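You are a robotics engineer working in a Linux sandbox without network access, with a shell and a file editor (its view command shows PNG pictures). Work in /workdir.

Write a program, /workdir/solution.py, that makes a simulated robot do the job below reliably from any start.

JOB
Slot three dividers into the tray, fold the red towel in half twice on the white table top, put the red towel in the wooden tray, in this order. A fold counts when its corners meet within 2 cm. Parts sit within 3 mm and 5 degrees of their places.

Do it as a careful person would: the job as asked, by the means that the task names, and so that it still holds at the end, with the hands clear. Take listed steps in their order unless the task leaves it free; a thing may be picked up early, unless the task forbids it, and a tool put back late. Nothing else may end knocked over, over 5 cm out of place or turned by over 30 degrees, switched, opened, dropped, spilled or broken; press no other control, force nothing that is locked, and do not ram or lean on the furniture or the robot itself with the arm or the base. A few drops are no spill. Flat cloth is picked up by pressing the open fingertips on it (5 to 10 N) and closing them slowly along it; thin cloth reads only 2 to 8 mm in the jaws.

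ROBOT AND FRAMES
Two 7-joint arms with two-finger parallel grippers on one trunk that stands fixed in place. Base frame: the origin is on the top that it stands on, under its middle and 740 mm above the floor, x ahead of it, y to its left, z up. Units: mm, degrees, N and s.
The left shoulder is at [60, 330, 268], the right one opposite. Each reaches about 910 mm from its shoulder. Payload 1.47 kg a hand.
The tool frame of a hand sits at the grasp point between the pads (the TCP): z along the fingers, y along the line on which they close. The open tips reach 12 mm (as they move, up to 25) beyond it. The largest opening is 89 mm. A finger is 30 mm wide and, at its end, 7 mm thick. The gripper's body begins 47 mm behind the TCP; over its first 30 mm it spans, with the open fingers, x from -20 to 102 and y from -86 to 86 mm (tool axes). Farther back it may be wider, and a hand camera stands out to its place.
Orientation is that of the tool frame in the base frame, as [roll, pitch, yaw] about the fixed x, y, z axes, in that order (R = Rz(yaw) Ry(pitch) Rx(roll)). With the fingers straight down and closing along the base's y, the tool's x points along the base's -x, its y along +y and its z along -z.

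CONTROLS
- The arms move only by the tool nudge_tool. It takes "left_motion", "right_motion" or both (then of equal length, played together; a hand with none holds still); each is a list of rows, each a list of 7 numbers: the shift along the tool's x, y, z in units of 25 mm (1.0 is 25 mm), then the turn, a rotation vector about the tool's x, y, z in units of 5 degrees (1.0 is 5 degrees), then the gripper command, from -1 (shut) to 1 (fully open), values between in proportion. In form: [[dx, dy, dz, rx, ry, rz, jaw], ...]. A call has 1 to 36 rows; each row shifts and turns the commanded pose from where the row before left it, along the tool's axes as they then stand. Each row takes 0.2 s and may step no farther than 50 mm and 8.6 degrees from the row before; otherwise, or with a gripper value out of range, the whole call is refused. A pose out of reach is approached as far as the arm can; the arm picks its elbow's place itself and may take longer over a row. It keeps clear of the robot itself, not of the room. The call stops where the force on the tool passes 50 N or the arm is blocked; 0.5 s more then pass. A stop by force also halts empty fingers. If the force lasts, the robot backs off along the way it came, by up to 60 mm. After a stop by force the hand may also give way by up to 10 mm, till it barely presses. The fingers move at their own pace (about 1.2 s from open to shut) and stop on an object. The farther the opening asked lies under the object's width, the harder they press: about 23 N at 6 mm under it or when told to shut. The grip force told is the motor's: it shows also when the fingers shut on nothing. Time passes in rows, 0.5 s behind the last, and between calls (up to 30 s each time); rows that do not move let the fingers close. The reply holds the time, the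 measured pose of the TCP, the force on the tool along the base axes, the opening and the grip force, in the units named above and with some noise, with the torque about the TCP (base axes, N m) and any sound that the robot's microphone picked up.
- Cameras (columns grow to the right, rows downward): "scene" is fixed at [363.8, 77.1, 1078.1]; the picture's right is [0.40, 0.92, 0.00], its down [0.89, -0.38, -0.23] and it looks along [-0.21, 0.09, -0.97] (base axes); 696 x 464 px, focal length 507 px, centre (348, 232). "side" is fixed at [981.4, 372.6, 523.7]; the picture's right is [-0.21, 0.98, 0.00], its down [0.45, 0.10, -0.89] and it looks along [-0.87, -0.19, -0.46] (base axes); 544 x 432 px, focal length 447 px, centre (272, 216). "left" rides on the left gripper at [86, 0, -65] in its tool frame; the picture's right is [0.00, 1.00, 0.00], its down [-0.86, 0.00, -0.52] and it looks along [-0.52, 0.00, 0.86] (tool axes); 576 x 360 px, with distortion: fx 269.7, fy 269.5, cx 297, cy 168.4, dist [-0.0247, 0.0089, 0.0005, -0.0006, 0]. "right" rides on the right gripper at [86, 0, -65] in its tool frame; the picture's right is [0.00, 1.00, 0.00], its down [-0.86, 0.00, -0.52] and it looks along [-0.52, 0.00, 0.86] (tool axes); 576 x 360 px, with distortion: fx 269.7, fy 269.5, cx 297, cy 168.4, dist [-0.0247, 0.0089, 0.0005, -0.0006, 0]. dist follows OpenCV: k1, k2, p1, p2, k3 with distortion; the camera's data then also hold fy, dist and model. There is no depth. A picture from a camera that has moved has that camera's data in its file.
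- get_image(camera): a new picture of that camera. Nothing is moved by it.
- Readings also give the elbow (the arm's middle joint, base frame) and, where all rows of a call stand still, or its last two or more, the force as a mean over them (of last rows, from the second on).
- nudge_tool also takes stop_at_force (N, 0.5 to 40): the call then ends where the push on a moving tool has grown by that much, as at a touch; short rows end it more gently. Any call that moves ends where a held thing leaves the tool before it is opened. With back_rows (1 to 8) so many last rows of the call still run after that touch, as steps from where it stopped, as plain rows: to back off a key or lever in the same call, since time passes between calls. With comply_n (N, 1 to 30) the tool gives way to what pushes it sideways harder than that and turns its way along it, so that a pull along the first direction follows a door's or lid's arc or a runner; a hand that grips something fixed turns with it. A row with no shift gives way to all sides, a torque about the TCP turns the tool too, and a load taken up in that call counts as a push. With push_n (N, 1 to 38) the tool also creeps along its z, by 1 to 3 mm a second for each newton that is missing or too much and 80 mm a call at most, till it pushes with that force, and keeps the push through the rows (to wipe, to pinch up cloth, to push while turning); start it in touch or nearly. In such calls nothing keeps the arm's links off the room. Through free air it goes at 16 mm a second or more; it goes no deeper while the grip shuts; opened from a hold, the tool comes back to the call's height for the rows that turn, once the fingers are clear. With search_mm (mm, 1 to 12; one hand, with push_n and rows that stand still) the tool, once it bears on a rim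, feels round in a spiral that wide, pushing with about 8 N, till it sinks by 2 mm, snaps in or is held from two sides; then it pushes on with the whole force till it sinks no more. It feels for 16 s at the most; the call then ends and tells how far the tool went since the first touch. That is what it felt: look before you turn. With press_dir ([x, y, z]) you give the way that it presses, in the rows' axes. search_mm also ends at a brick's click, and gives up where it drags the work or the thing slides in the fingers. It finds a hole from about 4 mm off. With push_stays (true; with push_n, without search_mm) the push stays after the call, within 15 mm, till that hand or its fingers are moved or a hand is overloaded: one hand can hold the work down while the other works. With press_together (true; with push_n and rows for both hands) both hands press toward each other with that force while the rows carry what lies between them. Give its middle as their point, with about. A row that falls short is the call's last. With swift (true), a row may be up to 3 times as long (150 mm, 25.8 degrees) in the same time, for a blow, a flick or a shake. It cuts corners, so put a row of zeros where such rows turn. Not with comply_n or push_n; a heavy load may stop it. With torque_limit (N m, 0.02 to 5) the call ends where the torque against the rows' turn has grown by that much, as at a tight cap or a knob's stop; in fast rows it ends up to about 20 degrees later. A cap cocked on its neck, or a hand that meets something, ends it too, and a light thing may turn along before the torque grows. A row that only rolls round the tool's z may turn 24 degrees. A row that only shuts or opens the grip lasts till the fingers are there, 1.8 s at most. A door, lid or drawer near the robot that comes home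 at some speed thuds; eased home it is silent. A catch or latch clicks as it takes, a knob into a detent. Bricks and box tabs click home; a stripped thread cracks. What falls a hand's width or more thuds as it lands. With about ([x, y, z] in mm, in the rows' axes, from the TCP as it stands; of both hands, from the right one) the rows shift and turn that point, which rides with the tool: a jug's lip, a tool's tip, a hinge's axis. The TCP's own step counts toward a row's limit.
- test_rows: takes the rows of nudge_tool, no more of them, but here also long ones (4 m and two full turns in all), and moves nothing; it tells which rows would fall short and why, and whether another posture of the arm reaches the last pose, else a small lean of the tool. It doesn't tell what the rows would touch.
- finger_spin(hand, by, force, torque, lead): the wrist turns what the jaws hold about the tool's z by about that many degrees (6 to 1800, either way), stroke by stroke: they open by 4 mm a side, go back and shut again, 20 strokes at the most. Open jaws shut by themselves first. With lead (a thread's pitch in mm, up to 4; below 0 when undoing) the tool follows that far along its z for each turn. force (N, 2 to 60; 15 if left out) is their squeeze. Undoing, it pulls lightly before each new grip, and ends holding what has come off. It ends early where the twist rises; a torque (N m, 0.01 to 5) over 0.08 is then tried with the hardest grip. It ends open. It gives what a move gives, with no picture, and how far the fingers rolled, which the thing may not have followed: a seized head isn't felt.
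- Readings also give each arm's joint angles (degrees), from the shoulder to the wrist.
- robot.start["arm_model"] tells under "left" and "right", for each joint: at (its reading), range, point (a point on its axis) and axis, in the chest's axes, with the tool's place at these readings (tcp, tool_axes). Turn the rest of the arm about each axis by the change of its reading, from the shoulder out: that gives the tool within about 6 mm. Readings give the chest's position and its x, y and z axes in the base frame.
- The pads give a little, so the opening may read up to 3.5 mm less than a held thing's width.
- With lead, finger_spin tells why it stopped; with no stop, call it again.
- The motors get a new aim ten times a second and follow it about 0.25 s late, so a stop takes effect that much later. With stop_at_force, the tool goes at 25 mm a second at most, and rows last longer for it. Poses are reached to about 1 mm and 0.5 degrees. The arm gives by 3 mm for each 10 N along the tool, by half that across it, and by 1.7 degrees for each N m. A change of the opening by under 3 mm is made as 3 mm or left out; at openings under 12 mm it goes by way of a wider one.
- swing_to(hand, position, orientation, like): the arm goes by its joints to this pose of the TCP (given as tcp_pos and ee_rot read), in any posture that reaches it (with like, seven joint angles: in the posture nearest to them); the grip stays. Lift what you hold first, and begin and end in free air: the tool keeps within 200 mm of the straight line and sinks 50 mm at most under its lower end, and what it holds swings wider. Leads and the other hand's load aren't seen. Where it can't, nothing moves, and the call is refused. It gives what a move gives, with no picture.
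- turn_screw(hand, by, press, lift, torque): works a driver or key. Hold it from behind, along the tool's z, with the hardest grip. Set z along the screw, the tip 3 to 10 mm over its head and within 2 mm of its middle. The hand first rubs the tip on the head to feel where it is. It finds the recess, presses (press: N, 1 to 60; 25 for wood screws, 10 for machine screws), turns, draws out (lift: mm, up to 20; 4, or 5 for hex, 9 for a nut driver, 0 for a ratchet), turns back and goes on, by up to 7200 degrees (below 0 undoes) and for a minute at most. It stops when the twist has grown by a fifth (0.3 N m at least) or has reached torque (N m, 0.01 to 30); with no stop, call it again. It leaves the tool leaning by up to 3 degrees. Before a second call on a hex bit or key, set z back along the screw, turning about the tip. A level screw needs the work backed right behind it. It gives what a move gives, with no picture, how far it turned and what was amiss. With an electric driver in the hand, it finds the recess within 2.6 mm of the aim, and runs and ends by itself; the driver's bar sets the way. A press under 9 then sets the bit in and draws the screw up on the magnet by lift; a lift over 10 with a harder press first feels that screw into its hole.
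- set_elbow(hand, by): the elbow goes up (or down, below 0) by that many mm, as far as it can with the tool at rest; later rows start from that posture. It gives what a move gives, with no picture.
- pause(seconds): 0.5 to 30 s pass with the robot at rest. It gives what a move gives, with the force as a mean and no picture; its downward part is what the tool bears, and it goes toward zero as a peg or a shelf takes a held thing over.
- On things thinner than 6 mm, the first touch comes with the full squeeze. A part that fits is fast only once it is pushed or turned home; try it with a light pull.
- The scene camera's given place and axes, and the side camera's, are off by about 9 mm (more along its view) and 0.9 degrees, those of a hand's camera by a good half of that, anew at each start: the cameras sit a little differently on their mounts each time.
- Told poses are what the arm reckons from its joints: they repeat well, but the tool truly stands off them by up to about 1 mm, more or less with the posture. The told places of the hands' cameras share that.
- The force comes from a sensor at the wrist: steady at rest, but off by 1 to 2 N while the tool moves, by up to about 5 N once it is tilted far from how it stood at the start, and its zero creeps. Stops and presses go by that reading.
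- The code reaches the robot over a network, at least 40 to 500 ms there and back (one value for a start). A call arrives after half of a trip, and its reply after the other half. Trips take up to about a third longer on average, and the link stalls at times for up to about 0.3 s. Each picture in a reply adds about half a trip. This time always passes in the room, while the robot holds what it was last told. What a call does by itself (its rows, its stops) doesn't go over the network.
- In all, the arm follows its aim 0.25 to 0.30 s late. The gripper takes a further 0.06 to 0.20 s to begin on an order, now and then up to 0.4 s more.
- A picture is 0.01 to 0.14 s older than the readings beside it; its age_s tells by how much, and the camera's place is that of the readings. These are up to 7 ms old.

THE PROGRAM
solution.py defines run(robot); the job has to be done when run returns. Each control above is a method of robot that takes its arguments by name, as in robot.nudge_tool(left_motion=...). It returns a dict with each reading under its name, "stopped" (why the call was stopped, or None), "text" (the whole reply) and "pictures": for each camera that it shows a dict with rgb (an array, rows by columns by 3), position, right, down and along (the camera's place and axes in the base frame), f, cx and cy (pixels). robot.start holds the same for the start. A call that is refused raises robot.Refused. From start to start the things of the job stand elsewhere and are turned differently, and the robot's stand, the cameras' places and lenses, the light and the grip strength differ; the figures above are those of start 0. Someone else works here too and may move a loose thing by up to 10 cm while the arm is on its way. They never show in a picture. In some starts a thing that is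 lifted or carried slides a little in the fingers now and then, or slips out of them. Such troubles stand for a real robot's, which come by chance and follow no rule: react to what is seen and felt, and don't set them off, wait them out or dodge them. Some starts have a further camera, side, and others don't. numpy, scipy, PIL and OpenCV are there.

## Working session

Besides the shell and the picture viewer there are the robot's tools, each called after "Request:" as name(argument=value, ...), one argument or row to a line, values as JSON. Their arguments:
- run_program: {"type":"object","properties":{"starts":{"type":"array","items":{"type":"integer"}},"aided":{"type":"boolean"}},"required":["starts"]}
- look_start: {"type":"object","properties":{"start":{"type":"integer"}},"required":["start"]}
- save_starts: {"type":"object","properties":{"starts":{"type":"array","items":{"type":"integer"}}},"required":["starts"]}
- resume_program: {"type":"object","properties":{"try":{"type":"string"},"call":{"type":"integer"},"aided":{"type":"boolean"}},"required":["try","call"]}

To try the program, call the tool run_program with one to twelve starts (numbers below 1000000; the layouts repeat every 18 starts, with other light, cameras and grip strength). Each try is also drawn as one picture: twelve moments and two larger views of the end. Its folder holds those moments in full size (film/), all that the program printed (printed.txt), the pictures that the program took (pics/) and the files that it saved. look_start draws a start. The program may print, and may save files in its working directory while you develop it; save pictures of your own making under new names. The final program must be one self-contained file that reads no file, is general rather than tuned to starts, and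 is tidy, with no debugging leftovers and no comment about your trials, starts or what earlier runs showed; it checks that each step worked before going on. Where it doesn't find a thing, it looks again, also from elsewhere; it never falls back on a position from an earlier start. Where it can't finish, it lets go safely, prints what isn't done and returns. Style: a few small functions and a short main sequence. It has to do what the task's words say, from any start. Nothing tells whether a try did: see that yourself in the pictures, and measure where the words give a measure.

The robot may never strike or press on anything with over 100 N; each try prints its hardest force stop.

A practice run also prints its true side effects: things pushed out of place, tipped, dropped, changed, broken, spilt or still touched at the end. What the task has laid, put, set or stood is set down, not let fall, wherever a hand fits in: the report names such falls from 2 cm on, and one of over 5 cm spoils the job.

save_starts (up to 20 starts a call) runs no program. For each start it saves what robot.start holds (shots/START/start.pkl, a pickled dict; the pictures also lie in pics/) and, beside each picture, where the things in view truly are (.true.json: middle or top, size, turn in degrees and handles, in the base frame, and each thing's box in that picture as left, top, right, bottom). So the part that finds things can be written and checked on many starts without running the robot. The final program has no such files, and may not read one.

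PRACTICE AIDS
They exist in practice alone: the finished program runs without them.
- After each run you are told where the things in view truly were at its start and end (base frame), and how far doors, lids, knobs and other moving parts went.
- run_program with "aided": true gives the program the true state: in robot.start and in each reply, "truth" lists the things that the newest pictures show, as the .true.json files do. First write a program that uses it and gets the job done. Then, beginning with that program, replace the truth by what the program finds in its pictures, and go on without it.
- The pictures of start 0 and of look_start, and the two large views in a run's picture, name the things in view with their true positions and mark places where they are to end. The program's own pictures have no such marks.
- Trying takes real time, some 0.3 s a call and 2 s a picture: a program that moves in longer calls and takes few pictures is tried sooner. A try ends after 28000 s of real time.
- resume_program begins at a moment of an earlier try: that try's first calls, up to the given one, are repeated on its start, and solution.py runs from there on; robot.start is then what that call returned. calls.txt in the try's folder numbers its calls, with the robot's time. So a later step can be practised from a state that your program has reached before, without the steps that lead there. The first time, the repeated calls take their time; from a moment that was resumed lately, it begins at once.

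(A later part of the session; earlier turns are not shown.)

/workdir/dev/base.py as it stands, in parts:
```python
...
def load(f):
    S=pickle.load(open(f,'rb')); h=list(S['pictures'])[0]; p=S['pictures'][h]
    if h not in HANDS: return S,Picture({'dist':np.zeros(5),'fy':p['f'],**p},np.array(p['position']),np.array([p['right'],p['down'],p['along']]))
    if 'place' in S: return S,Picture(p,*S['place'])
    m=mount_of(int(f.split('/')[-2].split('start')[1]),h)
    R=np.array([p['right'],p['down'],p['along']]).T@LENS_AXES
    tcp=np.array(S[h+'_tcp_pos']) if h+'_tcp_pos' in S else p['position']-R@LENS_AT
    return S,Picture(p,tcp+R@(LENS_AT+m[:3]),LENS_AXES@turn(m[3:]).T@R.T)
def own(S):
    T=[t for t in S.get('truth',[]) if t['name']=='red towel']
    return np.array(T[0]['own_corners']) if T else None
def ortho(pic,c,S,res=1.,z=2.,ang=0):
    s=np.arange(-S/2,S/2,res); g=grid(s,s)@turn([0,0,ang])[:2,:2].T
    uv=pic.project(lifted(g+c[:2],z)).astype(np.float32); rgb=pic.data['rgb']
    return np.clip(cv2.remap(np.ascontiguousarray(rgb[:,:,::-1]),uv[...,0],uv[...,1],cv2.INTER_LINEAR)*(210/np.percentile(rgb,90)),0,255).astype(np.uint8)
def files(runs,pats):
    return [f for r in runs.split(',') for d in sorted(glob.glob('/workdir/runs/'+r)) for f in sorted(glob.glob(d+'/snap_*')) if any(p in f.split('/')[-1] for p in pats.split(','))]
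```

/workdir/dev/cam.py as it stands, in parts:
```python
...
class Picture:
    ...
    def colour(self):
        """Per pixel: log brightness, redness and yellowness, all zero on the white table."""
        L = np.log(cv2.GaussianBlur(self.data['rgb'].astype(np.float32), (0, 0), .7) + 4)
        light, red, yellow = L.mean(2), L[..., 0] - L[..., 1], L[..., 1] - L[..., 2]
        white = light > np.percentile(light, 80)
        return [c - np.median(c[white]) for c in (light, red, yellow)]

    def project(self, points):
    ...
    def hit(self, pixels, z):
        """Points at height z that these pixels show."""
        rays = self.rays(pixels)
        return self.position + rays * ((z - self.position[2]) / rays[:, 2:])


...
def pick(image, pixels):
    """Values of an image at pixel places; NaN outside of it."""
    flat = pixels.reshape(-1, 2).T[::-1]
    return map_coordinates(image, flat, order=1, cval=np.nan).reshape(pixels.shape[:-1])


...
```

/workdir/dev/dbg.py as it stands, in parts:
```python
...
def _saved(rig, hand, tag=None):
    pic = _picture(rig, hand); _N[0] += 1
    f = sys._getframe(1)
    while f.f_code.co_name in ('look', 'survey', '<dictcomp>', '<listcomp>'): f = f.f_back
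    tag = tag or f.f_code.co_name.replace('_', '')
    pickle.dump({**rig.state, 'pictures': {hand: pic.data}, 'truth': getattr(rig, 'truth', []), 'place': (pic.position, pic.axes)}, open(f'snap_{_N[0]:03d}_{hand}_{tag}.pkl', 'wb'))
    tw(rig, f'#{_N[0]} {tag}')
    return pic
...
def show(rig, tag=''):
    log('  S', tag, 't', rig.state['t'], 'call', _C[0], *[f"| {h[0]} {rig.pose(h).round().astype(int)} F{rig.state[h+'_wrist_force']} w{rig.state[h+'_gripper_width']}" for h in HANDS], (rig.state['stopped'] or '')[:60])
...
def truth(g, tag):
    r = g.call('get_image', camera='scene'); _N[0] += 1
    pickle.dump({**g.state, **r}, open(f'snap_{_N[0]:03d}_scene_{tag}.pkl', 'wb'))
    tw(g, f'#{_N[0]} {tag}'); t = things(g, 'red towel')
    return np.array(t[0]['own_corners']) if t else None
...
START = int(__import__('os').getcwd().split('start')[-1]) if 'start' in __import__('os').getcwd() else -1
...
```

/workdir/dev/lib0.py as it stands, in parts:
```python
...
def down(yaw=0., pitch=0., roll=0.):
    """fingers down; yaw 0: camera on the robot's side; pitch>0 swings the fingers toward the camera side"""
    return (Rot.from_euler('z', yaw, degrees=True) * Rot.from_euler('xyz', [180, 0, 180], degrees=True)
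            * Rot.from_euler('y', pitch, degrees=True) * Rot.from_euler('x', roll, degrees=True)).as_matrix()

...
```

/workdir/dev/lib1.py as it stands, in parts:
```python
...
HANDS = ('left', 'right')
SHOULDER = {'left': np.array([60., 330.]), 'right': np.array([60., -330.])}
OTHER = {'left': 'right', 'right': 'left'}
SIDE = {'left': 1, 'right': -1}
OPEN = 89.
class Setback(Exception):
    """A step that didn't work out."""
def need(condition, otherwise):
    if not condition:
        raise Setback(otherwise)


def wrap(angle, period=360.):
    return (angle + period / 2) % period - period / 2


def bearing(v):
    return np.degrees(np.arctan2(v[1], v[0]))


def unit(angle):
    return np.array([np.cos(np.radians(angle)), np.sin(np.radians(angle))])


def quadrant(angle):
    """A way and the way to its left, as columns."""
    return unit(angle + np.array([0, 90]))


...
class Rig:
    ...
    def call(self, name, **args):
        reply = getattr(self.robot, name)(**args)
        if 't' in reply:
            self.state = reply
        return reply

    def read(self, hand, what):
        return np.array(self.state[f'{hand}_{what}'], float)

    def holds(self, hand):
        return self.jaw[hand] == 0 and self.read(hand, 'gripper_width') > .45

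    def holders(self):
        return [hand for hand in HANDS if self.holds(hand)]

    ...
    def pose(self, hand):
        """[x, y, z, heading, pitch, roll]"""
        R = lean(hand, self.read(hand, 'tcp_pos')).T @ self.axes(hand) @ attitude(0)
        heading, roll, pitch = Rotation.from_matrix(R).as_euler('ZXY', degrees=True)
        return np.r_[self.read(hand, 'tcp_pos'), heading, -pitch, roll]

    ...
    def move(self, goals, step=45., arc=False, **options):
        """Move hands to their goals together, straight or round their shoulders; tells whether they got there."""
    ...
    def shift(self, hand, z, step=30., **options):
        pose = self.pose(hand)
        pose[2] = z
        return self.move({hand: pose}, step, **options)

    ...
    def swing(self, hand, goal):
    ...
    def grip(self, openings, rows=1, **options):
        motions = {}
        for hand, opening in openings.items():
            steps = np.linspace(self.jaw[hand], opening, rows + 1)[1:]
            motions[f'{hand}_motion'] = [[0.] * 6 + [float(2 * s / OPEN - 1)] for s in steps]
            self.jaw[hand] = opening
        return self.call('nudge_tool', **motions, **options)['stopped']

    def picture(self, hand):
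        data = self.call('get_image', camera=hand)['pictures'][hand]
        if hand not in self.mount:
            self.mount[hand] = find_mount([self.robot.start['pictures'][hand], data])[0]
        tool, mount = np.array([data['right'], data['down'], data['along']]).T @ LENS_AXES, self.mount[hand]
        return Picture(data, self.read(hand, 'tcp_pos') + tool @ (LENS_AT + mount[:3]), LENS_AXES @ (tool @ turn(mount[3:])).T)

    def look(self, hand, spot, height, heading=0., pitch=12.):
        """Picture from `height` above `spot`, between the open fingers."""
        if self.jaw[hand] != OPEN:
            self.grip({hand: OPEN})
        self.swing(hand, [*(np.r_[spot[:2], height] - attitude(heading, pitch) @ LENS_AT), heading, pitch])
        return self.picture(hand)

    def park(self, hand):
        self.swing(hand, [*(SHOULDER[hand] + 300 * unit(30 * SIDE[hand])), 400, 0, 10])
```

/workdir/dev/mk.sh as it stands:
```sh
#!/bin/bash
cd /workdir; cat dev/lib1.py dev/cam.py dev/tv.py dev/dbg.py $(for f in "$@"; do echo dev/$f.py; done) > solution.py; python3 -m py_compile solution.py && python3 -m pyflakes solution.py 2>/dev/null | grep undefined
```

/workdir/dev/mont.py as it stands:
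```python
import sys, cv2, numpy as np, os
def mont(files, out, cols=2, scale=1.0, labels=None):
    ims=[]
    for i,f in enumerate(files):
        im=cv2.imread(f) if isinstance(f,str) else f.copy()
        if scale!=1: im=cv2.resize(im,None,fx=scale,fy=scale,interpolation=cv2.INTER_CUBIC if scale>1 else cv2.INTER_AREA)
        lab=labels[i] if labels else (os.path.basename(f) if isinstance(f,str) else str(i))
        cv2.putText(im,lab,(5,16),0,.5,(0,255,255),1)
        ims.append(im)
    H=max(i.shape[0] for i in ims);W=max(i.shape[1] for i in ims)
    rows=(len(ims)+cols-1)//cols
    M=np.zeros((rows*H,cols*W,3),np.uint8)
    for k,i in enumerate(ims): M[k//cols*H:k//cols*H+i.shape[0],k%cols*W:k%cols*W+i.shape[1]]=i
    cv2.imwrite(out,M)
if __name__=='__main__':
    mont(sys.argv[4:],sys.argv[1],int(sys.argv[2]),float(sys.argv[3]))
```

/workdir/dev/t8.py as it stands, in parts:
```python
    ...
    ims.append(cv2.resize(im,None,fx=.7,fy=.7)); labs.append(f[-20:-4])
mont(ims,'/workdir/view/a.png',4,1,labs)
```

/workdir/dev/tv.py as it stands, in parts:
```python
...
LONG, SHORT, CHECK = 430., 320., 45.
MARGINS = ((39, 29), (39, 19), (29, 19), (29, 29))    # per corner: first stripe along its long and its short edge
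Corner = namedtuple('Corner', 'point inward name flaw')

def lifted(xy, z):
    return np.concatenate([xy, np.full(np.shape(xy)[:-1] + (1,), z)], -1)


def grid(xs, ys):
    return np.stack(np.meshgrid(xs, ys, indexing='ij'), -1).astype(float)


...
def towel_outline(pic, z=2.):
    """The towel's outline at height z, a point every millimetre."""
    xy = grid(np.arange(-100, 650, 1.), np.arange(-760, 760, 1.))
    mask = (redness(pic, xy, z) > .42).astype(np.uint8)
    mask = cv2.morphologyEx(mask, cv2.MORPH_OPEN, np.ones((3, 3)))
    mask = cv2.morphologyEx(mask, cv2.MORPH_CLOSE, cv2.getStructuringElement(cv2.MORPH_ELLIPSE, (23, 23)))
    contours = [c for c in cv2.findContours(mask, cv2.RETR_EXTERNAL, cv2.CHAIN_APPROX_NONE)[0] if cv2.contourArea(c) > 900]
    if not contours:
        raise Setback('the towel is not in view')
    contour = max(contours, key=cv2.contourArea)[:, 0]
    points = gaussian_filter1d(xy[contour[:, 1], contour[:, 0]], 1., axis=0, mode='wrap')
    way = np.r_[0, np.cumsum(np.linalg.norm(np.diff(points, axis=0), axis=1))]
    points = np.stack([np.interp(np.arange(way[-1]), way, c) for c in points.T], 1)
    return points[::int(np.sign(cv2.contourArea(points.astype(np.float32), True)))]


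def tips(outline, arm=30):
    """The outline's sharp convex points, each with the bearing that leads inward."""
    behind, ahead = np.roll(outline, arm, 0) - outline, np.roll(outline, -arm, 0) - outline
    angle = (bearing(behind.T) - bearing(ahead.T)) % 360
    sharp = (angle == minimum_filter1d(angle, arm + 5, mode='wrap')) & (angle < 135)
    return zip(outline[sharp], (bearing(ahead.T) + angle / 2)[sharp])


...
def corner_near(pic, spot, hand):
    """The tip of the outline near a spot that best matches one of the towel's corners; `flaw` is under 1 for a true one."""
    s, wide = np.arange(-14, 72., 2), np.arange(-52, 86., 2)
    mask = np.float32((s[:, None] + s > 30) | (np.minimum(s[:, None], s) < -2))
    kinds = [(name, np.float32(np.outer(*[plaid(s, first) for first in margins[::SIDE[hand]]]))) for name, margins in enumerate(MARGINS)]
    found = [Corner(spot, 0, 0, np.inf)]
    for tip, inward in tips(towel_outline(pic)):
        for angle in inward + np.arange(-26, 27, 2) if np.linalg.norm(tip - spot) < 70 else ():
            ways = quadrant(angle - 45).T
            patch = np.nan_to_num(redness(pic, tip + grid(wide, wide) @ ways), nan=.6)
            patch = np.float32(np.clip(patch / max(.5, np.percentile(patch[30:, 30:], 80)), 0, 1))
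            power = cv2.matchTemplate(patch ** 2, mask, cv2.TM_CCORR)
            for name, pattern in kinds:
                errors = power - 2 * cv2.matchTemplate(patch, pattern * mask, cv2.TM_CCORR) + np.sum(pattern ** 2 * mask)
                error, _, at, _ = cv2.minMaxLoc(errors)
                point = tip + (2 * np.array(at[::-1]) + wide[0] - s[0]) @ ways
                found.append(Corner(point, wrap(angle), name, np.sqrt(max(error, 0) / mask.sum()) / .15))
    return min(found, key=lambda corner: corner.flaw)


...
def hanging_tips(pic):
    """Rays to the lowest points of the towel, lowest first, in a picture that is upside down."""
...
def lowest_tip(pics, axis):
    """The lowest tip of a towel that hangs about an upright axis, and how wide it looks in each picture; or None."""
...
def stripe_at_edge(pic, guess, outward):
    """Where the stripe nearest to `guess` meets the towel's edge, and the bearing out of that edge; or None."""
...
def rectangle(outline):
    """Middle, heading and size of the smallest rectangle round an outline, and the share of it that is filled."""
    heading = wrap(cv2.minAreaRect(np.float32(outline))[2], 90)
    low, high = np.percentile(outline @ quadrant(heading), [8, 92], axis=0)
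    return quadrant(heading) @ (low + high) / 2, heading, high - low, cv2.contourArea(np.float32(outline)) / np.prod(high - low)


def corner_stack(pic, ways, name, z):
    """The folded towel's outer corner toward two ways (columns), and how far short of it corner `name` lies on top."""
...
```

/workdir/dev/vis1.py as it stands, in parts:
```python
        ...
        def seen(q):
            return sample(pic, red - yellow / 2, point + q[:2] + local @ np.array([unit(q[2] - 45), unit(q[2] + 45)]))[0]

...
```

```bash
cd /workdir; python3 - <<'E'
s=open('dev/tv.py').read()
s=s.replace("'point inward name flaw')","'point inward name flaw gap')")
s=s.replace('''    found = [Corner(spot, 0, 0, np.inf)]
    for tip, inward in tips(towel_outline(pic)):''','''    outline, found = towel_outline(pic), [Corner(spot, 0, 0, np.inf, 0)]
    for tip, inward in tips(outline):''')
s=s.replace("np.sqrt(max(error, 0) / mask.sum()) / .15))","np.sqrt(max(error, 0) / mask.sum()) / .15,\n                                    np.linalg.norm(outline - point, axis=1).min()))")
s=s.replace('''    if not contours:
        raise Setback('the towel is not in view')
''','''    need(contours, 'the towel is not in view')
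''')
open('dev/tv.py','w').write(s)
E
cat > dev/tow.py <<'E'


# ---------------------------------------------------------------- handling the towel
# `side` is 1 where the tray stands on the left and -1 where it stands on the right.
MIDDLE = 150.       # of the free part of the table, toward the tray


def abreast(x, middle, span, z, splay=85.):
    return {hand: [x, middle + SIDE[hand] * span / 2, z, SIDE[hand] * splay] for hand in HANDS}


def carry(rig, waypoints, step=14.):
    """Move the hands that hold the towel through waypoints."""
    for goals in waypoints:
        need(rig.move(goals, step) and all(map(rig.holds, goals)), 'the towel slipped or was out of reach')


def pinch(rig, spots, span, force):
    """Press open fingertips on the cloth and close them along it; `spots` gives x, y and heading for each hand."""
    def at(z):
        return {hand: [x, y, z, heading] for hand, (x, y, heading) in spots.items()}

    for hand in spots:
        rig.jaw[hand] = span
        rig.swing(hand, at(120)[hand])
    need(rig.move(at(48), 25), 'the hand did not reach the towel')
    rig.move(at(8), 4, stop_at_force=4)
    rig.grip(dict.fromkeys(spots, span), 4, push_n=force)
    if rig.grip(dict.fromkeys(spots, 0), 13, push_n=force):
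        rig.grip(dict.fromkeys(spots, 0), 3, push_n=force)
    rig.move(at(48), 8)
    show(rig, 'pinched') #D
    return all(map(rig.holds, spots))


def stretch(rig, middle, span, most, height):
    """Lift the towel with both hands and part them until it is taut; gives their distance."""
    def pull():
        return (rig.read('right', 'wrist_force')[1] - rig.read('left', 'wrist_force')[1]) / 2

    carry(rig, [abreast(350, middle, span, height)], 25)
    slack = pull()
    while span < most and pull() < slack + .8:
        span += 6
        carry(rig, [abreast(350, middle, span, height)])
    show(rig, f'taut {span}') #D
    return span - 6


def find_towel(rig, side):
    """A point well inside the towel, wherever it lies."""
    near, far = HANDS[::side]
    for hand, spot in ((near, [400, 150 * side]), (near, [330, 520 * side]), (far, [400, -250 * side])):
        rig.park(OTHER[hand])
        try:
            outline = np.float32(towel_outline(rig.look(hand, spot, 450), 12))
        except Setback:
            continue
        spots = [p for p in grid(np.arange(0, 560, 10), np.arange(-700, 700, 10)).reshape(-1, 2) if np.linalg.norm(p - SHOULDER[near]) > 210]
        return max(spots, key=lambda p: cv2.pointPolygonTest(outline, p, True))
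    raise Setback('the towel is not in view')


def take_up(rig, side):
    """Get the towel into one hand, from any state."""
    near, far = HANDS[::side]
    if len(rig.holders()) == 2:
        back = max(0, min(rig.pose(hand)[0] for hand in HANDS) - 320)
        rig.move({hand: rig.pose(hand) - np.eye(6)[0] * back for hand in HANDS}, 20)
        rig.grip({far: OPEN})
    for hand in (far, near):
        rig.shift(hand, max(180, rig.pose(hand)[2]))
    if rig.holders():
        return
    xy = find_towel(rig, side)
    heading = bearing(xy - SHOULDER[near])
    rig.park(far)
    rig.swing(near, [*xy, 130, heading])
    for z in (52, 42):
        rig.grip({near: 50})
        rig.move({near: [*xy, z, heading]}, 15)
        rig.grip({near: 0})
        show(rig, 'heap') #D
        if rig.holds(near):
            return
    need(pinch(rig, {near: [*xy, heading]}, 70, 8), 'the towel was not caught')


def hang(rig, hand, axis, twisted=0.):
    carry(rig, [{hand: [*axis, 690, bearing(axis - SHOULDER[hand]) + twisted, 20]}], 30)


def take_lowest(rig, hand, axis):
    """Take the lowest tip of the hanging towel between the pads; gives its height, or None."""
    def view(heading, height):
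        rig.swing(hand, [*(axis + 170 * unit(heading)), height, heading, -60])
        return rig.picture(hand)

    headings = SIDE[hand] * np.array([97, 76, 55])
    pic = view(headings[1], 360)
    rays = hanging_tips(pic)
    if not len(rays):
        return None
    height = pic.position[2] + rays[0, 2] / np.linalg.norm(rays[0, :2]) * np.linalg.norm(axis - pic.position[:2])
    for twisted in (65, -65, None):
        found = lowest_tip([view(heading, np.clip(height + 75, 260, 500)) for heading in headings], axis)
        log('lowest', found) #D
        if found:
            tip, widths = found[0], np.where(found[0][0] + 340 * unit(headings)[0] < 570, found[1], 99)
            if min(widths) < (33 if twisted == 65 else 48):
                break
        if twisted:
            hang(rig, OTHER[hand], axis, twisted * SIDE[hand])
            rig.call('pause', seconds=3.)
    if not found:
        return None
    heading = headings[np.argmin(widths)]
    rig.move({hand: [*(tip[:2] + 90 * unit(heading)), tip[2] + 10, heading, -90]})
    rig.move({hand: [*(tip[:2] + 5 * unit(heading)), tip[2] + 10, heading, -90]}, 25)
    rig.grip({hand: 0})
    rig.shift(hand, tip[2] + 40, 20)
    show(rig, 'air') #D
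    return tip[2] if rig.holds(hand) else None


def take_diagonal(rig, side):
    """Pass the towel from hand to hand by its lowest tip until two opposite corners are held."""
    axis = np.array([310, 70 * side])
    for _ in range(7):
        need(rig.holders(), 'the towel slipped')
        holder = rig.holders()[0]
        helper = OTHER[holder]
        rig.grip({helper: OPEN})
        rig.park(helper)
        rig.shift(holder, max(250, rig.pose(holder)[2]))
        hang(rig, holder, axis)
        height = take_lowest(rig, helper, axis)
        if height is None:
            continue
        length = 690 - height
        log('length', length) #D
        if length > 495:
            return
        rig.move(abreast(340, axis[1], length - 20, 450), 30)
        rig.move({holder: [340, axis[1] + SIDE[holder] * .35 * length, 450 - .3 * length, 85 * SIDE[holder]],
                  helper: [340, axis[1] - SIDE[holder] * .35 * length, 450 + .3 * length, 85 * SIDE[helper]]}, 30)
        if rig.holds(helper):
            rig.grip({holder: OPEN})
    raise Setback('two opposite corners were not caught')


def free_corner(rig, hand):
    """The tip that lies farthest out on the table beside a hand that holds the towel's diagonal, or None."""
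    x, y = rig.pose(hand)[:2]
    near = [tip for tip, _ in tips(towel_outline(rig.picture(hand))) if tip[0] > x + 40 and 110 < abs(tip[1] - y) < 265]
    return max(near, key=lambda tip: tip[0], default=None)


def take_edge(rig, side):
    """From the diagonal, lay a third corner out and take it, so that a short edge is held; gives each hand's corner."""
    middle = 140 * side
    span = stretch(rig, middle, 490, 545, 400)
    carry(rig, [abreast(x, middle, span, z) for x, z in ((545, 295), (300, 165), (260, 125))], 16)
    spots = {hand: spot for hand in HANDS if (spot := free_corner(rig, hand)) is not None}
    log('spots', spots) #D
    need(spots, 'no third corner lay free')
    keeper = max(spots, key=lambda hand: spots[hand][0])
    taker, spot = OTHER[keeper], spots[keeper]
    rig.move({taker: [215 + 45 * side * SIDE[taker], middle + SIDE[taker] * 175, 70, 85 * SIDE[taker]]}, 20)
    rig.grip({taker: 45})
    rig.shift(taker, 170)
    for opening, force, flaw in ((40, 7, 1.3), (46, 9, 1.7), (52, 10, 1.7)):
        corner = corner_near(rig.look(taker, spot + [10, 0], 240, 0, 15), spot, taker)
        log('corner', corner) #D
        need(corner.flaw < flaw, 'no third corner lay free')
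        spot, heading = corner.point, corner.inward + 180 + 45 * SIDE[taker]
        inset = np.array([20, 10 + opening / 2]) + .7 * max(0, corner.gap - 5)
        if pinch(rig, {taker: [*(spot + quadrant(heading) @ (inset * [-1, SIDE[taker]])), heading]}, opening, force):
            return {taker: corner.name, keeper: corner.name ^ 1}
    raise Setback('the third corner was not caught')


def let_go(rig, middle):
    rig.grip(dict.fromkeys(HANDS, 60))
    rig.move(abreast(280, middle, 420, 260, 45))


def lay_out(rig, middle):
    """Lay the towel, held by a short edge, flat on the table by drawing it backward."""
    carry(rig, [abreast(350, middle, 200, 200, 70)], 20)
    span = stretch(rig, middle, 240, 318, 480)
    need(span < 312, 'a long edge was taken for a short one')
    carry(rig, [abreast(555, middle, span, 455)])
    rig.call('pause', seconds=2.)
    carry(rig, [abreast(x, middle, span, z, 80) for x, z in ((335, 325), (270, 210), (190, 80))])
    let_go(rig, middle)


def front_end(rig, hand, middle):
    """How far ahead the laid towel reaches; a part that hangs over the table's edge is seen at 45 degrees, as if flat."""
    def front(pic):
        outline = towel_outline(pic)
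        return outline[np.abs(outline[:, 1] - middle) < 60, 0].max(initial=0)

    pic = rig.look(hand, [530, middle], 300, 0, 10)
    x = front(pic)
    beyond = pick(pic.colour[0], pic.project(lifted(grid([x + 20], middle + np.arange(-60, 60, 10)), 0)))
    log('front', x, np.median(beyond)) #D
    return front(rig.look(hand, [x + 155, middle], 115, 0, -25)) if np.median(beyond) < -.4 and x < 470 else x


def first_fold(rig, side, names):
    """Pinch the middles of both long edges, lift the towel so that its halves hang together, and lay it down."""
    near, far = HANDS[::side]
    middle, spots = MIDDLE * side, {}
    rig.park(far)
    centre = front_end(rig, near, middle) - LONG / 2
    rig.swing(near, abreast(280, middle, 420, 260, 45)[near])
    for hand in (near, far):
        guess, outward = np.array([centre, middle + SIDE[hand] * SHORT / 2]), 90 * SIDE[hand]
        found = stripe_at_edge(rig.look(hand, guess + 30 * unit(outward), 240, outward, 15), guess, outward)
        need(found, 'the towel did not lie flat')
        point, outward = found
        spots[hand], centre = [*(point - 22 * unit(outward) + [4 if names[hand] > 1 else -4, 0]), outward], point[0]
    need(pinch(rig, spots, 46, 8), 'the long edges were not caught')
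    span = stretch(rig, middle, 265, 300, 270)
    carry(rig, [abreast(515, middle, span, 250)])
    rig.call('pause', seconds=2.)
    truth(rig, 'double') #D
    carry(rig, [abreast(x, middle, span, z) for x, z in ((295, 130), (220, 40))])
    let_go(rig, middle)


def second_fold(rig, side):
    """Fold the doubled towel across in the same way; its open corner ends up ahead and toward the tray."""
    near, far = HANDS[::side]
    rig.park(far)
    centre, heading, size, filled = rectangle(towel_outline(rig.look(near, [400, MIDDLE * side], 340, 0, 8), 3))
    log('rect', centre, heading, size, filled) #D
    need(np.all(np.abs(size - [LONG / 2, SHORT + 5]) < [11, 18]) and filled > .95, 'the first fold was not true')
    span = size[0] - 20
    inner = centre - (size[0] / 2 - 12) * unit(heading)
    need(pinch(rig, {near: [*inner, heading + 180], far: [*(inner + span * unit(heading)), heading]}, OPEN, 8), 'the fold was not caught')

    def at(y, z, roll=0):
        return {near: [208, y * side, z, 180, 0, -roll * side], far: [208 + span, y * side, z, 0, 0, roll * side]}

    carry(rig, [at(MIDDLE, 210), at(195, 205)], 12)
    rig.call('pause', seconds=2.)
    truth(rig, 'fourfold') #D
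    carry(rig, [at(195, 175), at(95, 118, 10), at(30, 42, 25)], 10)
    rig.grip(dict.fromkeys(HANDS, 40), 4)
    rig.move(at(15, 110, 25), 12)
    rig.move(at(30, 220), 25)
    rig.park(far)


def touch(rig, hand, xy, heading):
    """Set the shut fingertips down lightly; gives the height of the TCP."""
    rig.swing(hand, [*xy, 100, heading])
    rig.grip({hand: 0})
    rig.move({hand: [*xy, 48, heading]}, 25)
    rig.move({hand: [*xy, 18, heading]}, 2.5, stop_at_force=2)
    show(rig, 'touch %.1f' % rig.pose(hand)[2]) #D
    return rig.pose(hand)[2]


def push_flush(rig, hand, corner, ways, short):
    """Push the layers flush at a corner, first across the towel and then along it."""
    z = None
    for way, other, depth in ((ways[:, 1], ways[:, 0], max(short[1], 0) + 16), (ways[:, 0], ways[:, 1], max(short[0], 0) + 10)):
        azimuth = bearing(corner - SHOULDER[hand])
        heading, start = azimuth + wrap(bearing(other) - azimuth, 180), corner + 15 * way - 13 * other
        z = z or touch(rig, hand, start, heading) + .4
        for out, up, step in ((0, 25, 25), (0, 0, 6), (-8 - depth, 0, 4), (0, 1, 6), (0, 25, 25))[2 * (way is ways[:, 1]):]:
            rig.move({hand: [*(start + out * way), z + up, heading]}, step)
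        corner = corner - (depth - 5) * way
        truth(rig, 'pushed') #D


def rub_out(rig, hand, corner, ways, short):
    """Draw a top layer that falls short toward the corner, with hardly any pressure."""
    start, heading = corner - ways @ (short + 32), bearing(ways[:, 0])
    z = touch(rig, hand, start, heading) + 1.2
    rig.move({hand: [*start, z, heading]})
    rig.move({hand: [*(start + ways @ np.clip(2 * short - 5, 0, [12, 26])), z, heading]}, 4)
    rig.shift(hand, 70)


def square_up(rig, hand, corner, ways, name, floor):
    """Work the four corners together; those that lie hidden are met by the pushing finger, the others are seen."""
    flush = False
    for rounds in range(9):
        corner, short = corner_stack(rig.look(hand, corner + [10, 0], 240, 0, 15), ways, name, floor + 4)
        log('stack', corner, short) #D
        gap = np.linalg.norm(np.maximum(short, 0))
        if flush and gap < 10 + rounds * .8:
            return
        need(gap < 36, 'the corners of the fold lay apart')
        flush = gap < 9 or rounds % 3 == 2
        (push_flush if flush else rub_out)(rig, hand, corner, ways, short)
    raise Setback('the corners of the fold lay apart')


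def fold_towel(rig, side):
    """Fold the towel twice on the table; gives the names of the corners that lie on top and at the bottom."""
    near, far = HANDS[::side]
    take_up(rig, side)
    take_diagonal(rig, side)
    names = take_edge(rig, side)
    lay_out(rig, MIDDLE * side)
    first_fold(rig, side, names)
    second_fold(rig, side)
    square_up(rig, near, np.array([410, 150 * side]), np.diag([1., side]), 3 - names[near], 0)
    return 3 - names[near], 3 - names[far]


def stow_towel(rig, side, place, name):
    """Take the folded towel by its crease, sweep it over the tray's rim so that it trails flat, and lay it at `place`."""
    hand = HANDS[::side][0]
    centre, heading, size, _ = rectangle(towel_outline(rig.look(hand, [390, 90 * side], 300), 5))
    log('packet', centre, heading, size) #D
    spot = centre - (size[1] / 2 - 28) * unit(heading + 90 * side)
    need(pinch(rig, {hand: [*spot, heading]}, 72, 5), 'the folded towel was not caught')

    def at(across, z, roll):
        return {hand: [place[0], place[1] + across * side, z, 0, 0, -roll * side]}

    carry(rig, [{hand: [spot[0], spot[1] + 70 * side, 150, 0]}, {hand: [320, 250 * side, 230, 0]}, {hand: [290, 480 * side, 230, 0]}], 12)
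    truth(rig, 'hanging') #D
    carry(rig, [at(-95, 215, 30), at(-110, 170, 30), at(-20, 115, 30), at(45, 85, 30), at(72, 52, 25)], 9)
    truth(rig, 'laid') #D
    rig.grip({hand: 36}, 4)
    rig.move(at(85, 120, 25), 10)
    square_up(rig, hand, place + [107, -50 * side], np.diag([1., -side]), name, 6)
E
python3 - <<'E'
s=open('/workdir/dev/tow.py').read()
s=s.replace("""(0, 25, 25))[2 * (way is ways[:, 1]):]:""","""(0, 25, 25)):""")
open('/workdir/dev/tow.py','w').write(s)
E
cat > dev/x8.py <<'E'
@guarded
def run(robot):
    rig = Rig(robot); rig.truth = robot.start['truth']
    side = (1 if START % 18 in (0, 3, 8, 9, 10, 13, 17) else -1)
    place = np.array([267, 550.]) if side > 0 else np.array([117, -600. if START % 18 == 16 else -550.])
    for hand in sorted(HANDS, key=lambda h: -SIDE[h] * rig.pose(h)[1]):
        rig.park(hand); rig.picture(hand, 'park')
    for attempt in range(3):
        log('ATTEMPT', attempt, rig.state['t'])
        try:
            top, bottom = fold_towel(rig, side); log('FOLDED', top, bottom); truth(rig, 'folded')
        except Setback as e:
            log('SETBACK', e); truth(rig, 'setback'); continue
        try:
            stow_towel(rig, side, place, bottom); log('STOWED')
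        except Setback as e:
            log('SETBACK', e)
        break
    truth(rig, 'end')
E
sed -i "s/while f.f_code.co_name in ('look', 'survey',/while f.f_code.co_name in ('look', 'view', 'survey',/" dev/dbg.py
dev/mk.sh tow x8; cat > dev/t10.py <<'E'
exec(open('/workdir/dev/base.py').read())
log=print
for f,ways,name,z in (('046_start8/snap_007_left_run',np.eye(2),1,4),('047_start8/snap_004_left_run',np.eye(2),1,4),('043_start8/snap_007_left_run',np.eye(2),1,4),('044_start8/snap_007_left_run',np.eye(2),1,4),('052_start8/snap_006_left_run',np.eye(2),1,4),('049_start8/snap_010_left_run',np.diag([1,-1.]),0,10),('050_start8/snap_009_left_run',np.diag([1,-1.]),0,4)):
    s,pic=load('/workdir/runs/'+f+'.pkl'); C=own(s); t=time.time()
    c,sh=corner_stack(pic,ways,name,z); print(f[:3],c,sh,'| true',(C[:,:2]@ways).max(0)@ways,(C[:,:2]@ways).max(0)-C[name,:2]@ways,rectangle(towel_outline(pic,z)),round(time.time()-t,2))
s,pic=load('/workdir/runs/046_start8/snap_001_left_run.pkl'); print(rectangle(towel_outline(pic,3)))
for f in files('033_start8,033_start9,033_start12','find,close')[:4]:
    s,pic=load(f); h=list(s['pictures'])[0]; t=time.time(); print(f[-30:],corner_near(pic,pic.position[:2]-[10,0],h),round(time.time()-t,2))
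E
python3 dev/t10.py
```

```text
046 [435.1 140. ] [1.1 7.6] | true [435. 140.] [ 0. 17.] (array([327.9,  66.5]), -3.0285568237304688, array([209.6, 155.1]), np.float64(0.9726895182905472)) 0.22
047 [437. 120.] [ 3.6 -4.6] | true [437. 119.] [ 6. 18.] (array([326.2,  61.1]), -8.251625061035156, array([210.8, 151.1]), np.float64(0.9710480694187217)) 0.15
043 [431.4 151. ] [ 6.  14.6] | true [434. 150.] [ 9. 14.] (array([315.4,  66.9]), -2.274078369140625, array([229.4, 159.1]), np.float64(0.933050734990001)) 0.13
044 [413.9 161. ] [-4.9 21.6] | true [422. 163.] [14. 35.] (array([313.4,  59.4]), 5.778868198394775, array([218.2, 178.4]), np.float64(0.9132895848822246)) 0.13
052 [431. 204.] [1.7 2.3] | true [425. 198.] [4. 0.] (array([335.6, 105.1]), 10.76136302947998, array([208.1, 166.2]), np.float64(0.963368814027798)) 0.14
049 [374.3 508.1] [2.4 5.4] | true [368. 508.] [3. 0.] (array([267. , 582.9]), -7.120384216308594, array([222.5, 122.8]), np.float64(0.8660063775184291)) 0.13
050 [417. 177.] [0.6 2. ] | true [418. 178.] [2. 0.] (array([309.3, 261.3]), -0.70794677734375, array([216.3, 163.6]), np.float64(0.9662811760308652)) 0.14
(array([309.5, 153.9]), 0.2075541615486145, array([211.7, 321.7]), np.float64(0.9893506655952702))
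8/snap_019_left_findcorner.pkl Corner(point=array([426. ,  76.2]), inward=np.float64(-174.7752738112054), name=1, flaw=np.float32(0.73984677), gap=np.float64(15.913375189678293)) 0.13
8/snap_023_left_findcorner.pkl Corner(point=array([427.3, 335.8]), inward=np.float64(-135.56209551912053), name=2, flaw=np.float32(0.5889167), gap=np.float64(0.0)) 0.13
/snap_024_right_findcorner.pkl Corner(point=array([432.3,  25.4]), inward=np.float64(135.76273245270733), name=3, flaw=np.float32(0.5513859), gap=np.float64(14.76999248419701)) 0.13
9/snap_016_left_findcorner.pkl Corner(point=array([422.1,  64.9]), inward=np.float64(179.43672061163124), name=1, flaw=np.float32(0.6583414), gap=np.float64(0.9212101046379031)) 0.13
```

```bash
cd /workdir; cat > dev/oc.py <<'E'
# close ortho views round the true corners: oc.py runs cols pats size res z
exec(open('/workdir/dev/base.py').read())
cols=int(sys.argv[2]); S=int(sys.argv[4]); res=float(sys.argv[5]); z=float(sys.argv[6]) if len(sys.argv)>6 else 5
ims=[];labs=[]
for f in files(sys.argv[1],sys.argv[3]):
    s,pic=load(f); C=own(s); c=np.median(C[:,:2],0); c=c+np.sign(np.array([t for t in s['truth'] if t['name']=='red towel'][0]['centre'][:2])-c)*S*.25
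    im=ortho(pic,c,S,res,z)
    for i,q in enumerate(pic.hit(pic.project(C),z)):
        u,v=((q[:2]-c+S/2)/res).astype(int)[::-1].tolist()
        cv2.circle(im,(u,v),2,(0,255,0),-1); cv2.putText(im,str(i),(u+5,v),0,.5,(255,0,0),1)
    ims.append(im); labs.append(f.split('/')[-2].replace('_start','/')+' '+f.split('/')[-1][5:8])
mont(ims,'/workdir/view/a.png',cols,1,labs)
E
python3 dev/oc.py 043_start8,044_start8,046_start8,047_start8,052_start8 5 007_left_run,004_left_run,006_left_run 150 0.45
```

```text
(no output)
```

View /workdir/view/a.png

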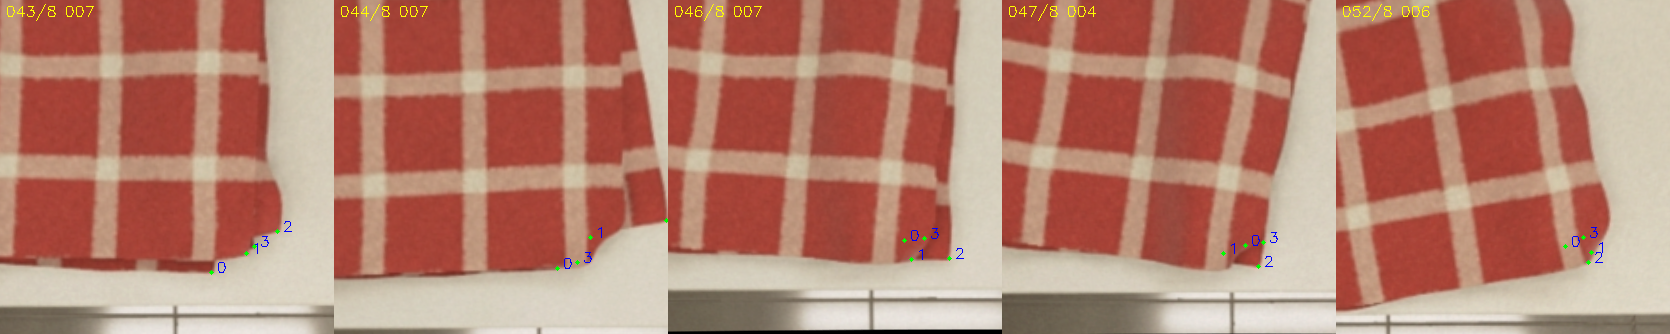

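Request:
run_program(
  starts=[3,17,11,12],
  aided=true,
)

```text
start 3: the program ran to its end; ended at 461 s after 279 calls; force stops 0; side effects: lt towel is still touched; picture: runs/053_start3/film.png
truly, at the start (base frame, mm): tray divider middle [258.0, -259.0, 30.0], turned 168.0 degrees; tray divider middle [267.0, -220.0, 30.0], turned 168.0 degrees; tray divider middle [275.0, -181.0, 30.0], turned 168.0 degrees; red towel middle [214.0, 59.0, 20.0], its own corners [[311.0, 133.0, 1.0], [210.0, 167.0, 1.0], [68.0, -6.0, 1.0], [228.0, -105.0, 1.0]], 30% lying open; white table top top [100.0, 200.0, 0.0], turned 90.0 degrees; wooden tray top [274.0, 550.0, 6.0], turned 90.0 degrees; slotted block middle [267.0, -220.0, 11.0], turned 168.0 degrees; wooden tray middle [222.0, 550.0, 20.0], turned 90.0 degrees
truly, at the end (base frame, mm): tray divider middle [258.0, -259.0, 30.0], turned 168.0 degrees; tray divider middle [267.0, -220.0, 30.0], turned 168.0 degrees; tray divider middle [275.0, -181.0, 30.0], turned 168.0 degrees; red towel middle [306.0, 68.0, 416.0], its own corners [[336.0, 16.0, 273.0], [251.0, 79.0, 166.0], [351.0, 113.0, 423.0], [320.0, 87.0, 695.0]], 14% lying open; white table top top [100.0, 200.0, 0.0], turned 90.0 degrees; wooden tray top [274.0, 550.0, 6.0], turned 90.0 degrees; wooden tray middle [222.0, 550.0, 20.0], turned 90.0 degrees; slotted block middle [267.0, -220.0, 11.0], turned 168.0 degrees

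start 17: the program ran to its end; ended at 1185 s after 695 calls; force stops 0; side effects: lt towel is still touched; picture: runs/053_start17/film.png
truly, at the start (base frame, mm): tray divider middle [301.0, -268.0, 30.0], turned 165.0 degrees; tray divider middle [312.0, -229.0, 30.0], turned 165.0 degrees; tray divider middle [322.0, -191.0, 30.0], turned 165.0 degrees; red towel middle [182.0, 146.0, 20.0], its own corners [[288.0, 191.0, 1.0], [175.0, 245.0, 1.0], [37.0, 114.0, 1.0], [213.0, 84.0, 42.0]], 26% lying open; white table top top [100.0, 200.0, 0.0], turned 90.0 degrees; wooden tray top [274.0, 550.0, 6.0], turned 90.0 degrees; wooden tray middle [222.0, 550.0, 20.0], turned 90.0 degrees; slotted block middle [312.0, -229.0, 11.0], turned 165.0 degrees
truly, at the end (base frame, mm): tray divider middle [301.0, -268.0, 30.0], turned 165.0 degrees; tray divider middle [312.0, -229.0, 30.0], turned 165.0 degrees; tray divider middle [322.0, -191.0, 30.0], turned 165.0 degrees; red towel middle [329.0, 191.0, 353.0], its own corners [[348.0, 240.0, 431.0], [312.0, 282.0, 434.0], [311.0, 145.0, 134.0], [289.0, 154.0, 138.0]], 9% lying open; white table top top [100.0, 200.0, 0.0], turned 90.0 degrees; wooden tray top [279.0, 552.0, 6.0], turned 90.0 degrees; slotted block middle [312.0, -229.0, 11.0], turned 165.0 degrees

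start 11: the program ran to its end; ended at 728 s after 368 calls; force stops 0; side effects: none; picture: runs/053_start11/film.png
truly, at the start (base frame, mm): tray divider middle [240.0, 224.0, 30.0], turned -19.0 degrees; tray divider middle [226.0, 186.0, 30.0], turned -19.0 degrees; tray divider middle [213.0, 148.0, 30.0], turned -19.0 degrees; red towel middle [187.0, -97.0, 21.0], its own corners [[101.0, -170.0, 5.0], [229.0, -180.0, 1.0], [333.0, -39.0, 1.0], [150.0, 49.0, 1.0]], 26% lying open; white table top top [300.0, -200.0, 0.0], turned -90.0 degrees; wooden tray top [126.0, -550.0, 6.0], turned -90.0 degrees; slotted block middle [226.0, 186.0, 11.0], turned -19.0 degrees; wooden tray middle [178.0, -550.0, 20.0], turned -90.0 degrees
truly, at the end (base frame, mm): tray divider middle [240.0, 224.0, 30.0], turned -19.0 degrees; tray divider middle [226.0, 186.0, 30.0], turned -19.0 degrees; tray divider middle [213.0, 148.0, 30.0], turned -19.0 degrees; red towel middle [277.0, -143.0, 5.0], its own corners [[474.0, 14.0, 1.0], [461.0, -301.0, 1.0], [200.0, -299.0, 4.0], [219.0, 1.0, 3.0]], 74% lying open; white table top top [300.0, -200.0, 0.0], turned -90.0 degrees; wooden tray top [126.0, -550.0, 6.0], turned -90.0 degrees; slotted block middle [226.0, 186.0, 11.0], turned -19.0 degrees; wooden tray middle [178.0, -550.0, 20.0], turned -90.0 degrees

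start 12: the program ran to its end; ended at 1036 s after 516 calls; force stops 0; side effects: lt towel is still touched; picture: runs/053_start12/film.png
truly, at the start (base frame, mm): tray divider middle [264.0, 251.0, 30.0], turned -23.0 degrees; tray divider middle [248.0, 214.0, 30.0], turned -23.0 degrees; tray divider middle [233.0, 177.0, 30.0], turned -23.0 degrees; red towel middle [256.0, -124.0, 19.0], its own corners [[168.0, -205.0, 1.0], [268.0, -232.0, 1.0], [390.0, -51.0, 1.0], [231.0, 59.0, 1.0]], 30% lying open; white table top top [300.0, -200.0, 0.0], turned -90.0 degrees; wooden tray top [126.0, -550.0, 6.0], turned -90.0 degrees; slotted block middle [248.0, 214.0, 11.0], turned -23.0 degrees; wooden tray middle [178.0, -550.0, 20.0], turned -90.0 degrees
truly, at the end (base frame, mm): tray divider middle [264.0, 251.0, 30.0], turned -23.0 degrees; tray divider middle [248.0, 214.0, 30.0], turned -23.0 degrees; tray divider middle [233.0, 177.0, 30.0], turned -23.0 degrees; red towel middle [327.0, -53.0, 442.0], its own corners [[339.0, -139.0, 295.0], [255.0, -37.0, 193.0], [334.0, -4.0, 421.0], [311.0, -80.0, 680.0]], 13% lying open; white table top top [300.0, -200.0, 0.0], turned -90.0 degrees; wooden tray top [126.0, -550.0, 6.0], turned -90.0 degrees; slotted block middle [248.0, 214.0, 11.0], turned -23.0 degrees
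```

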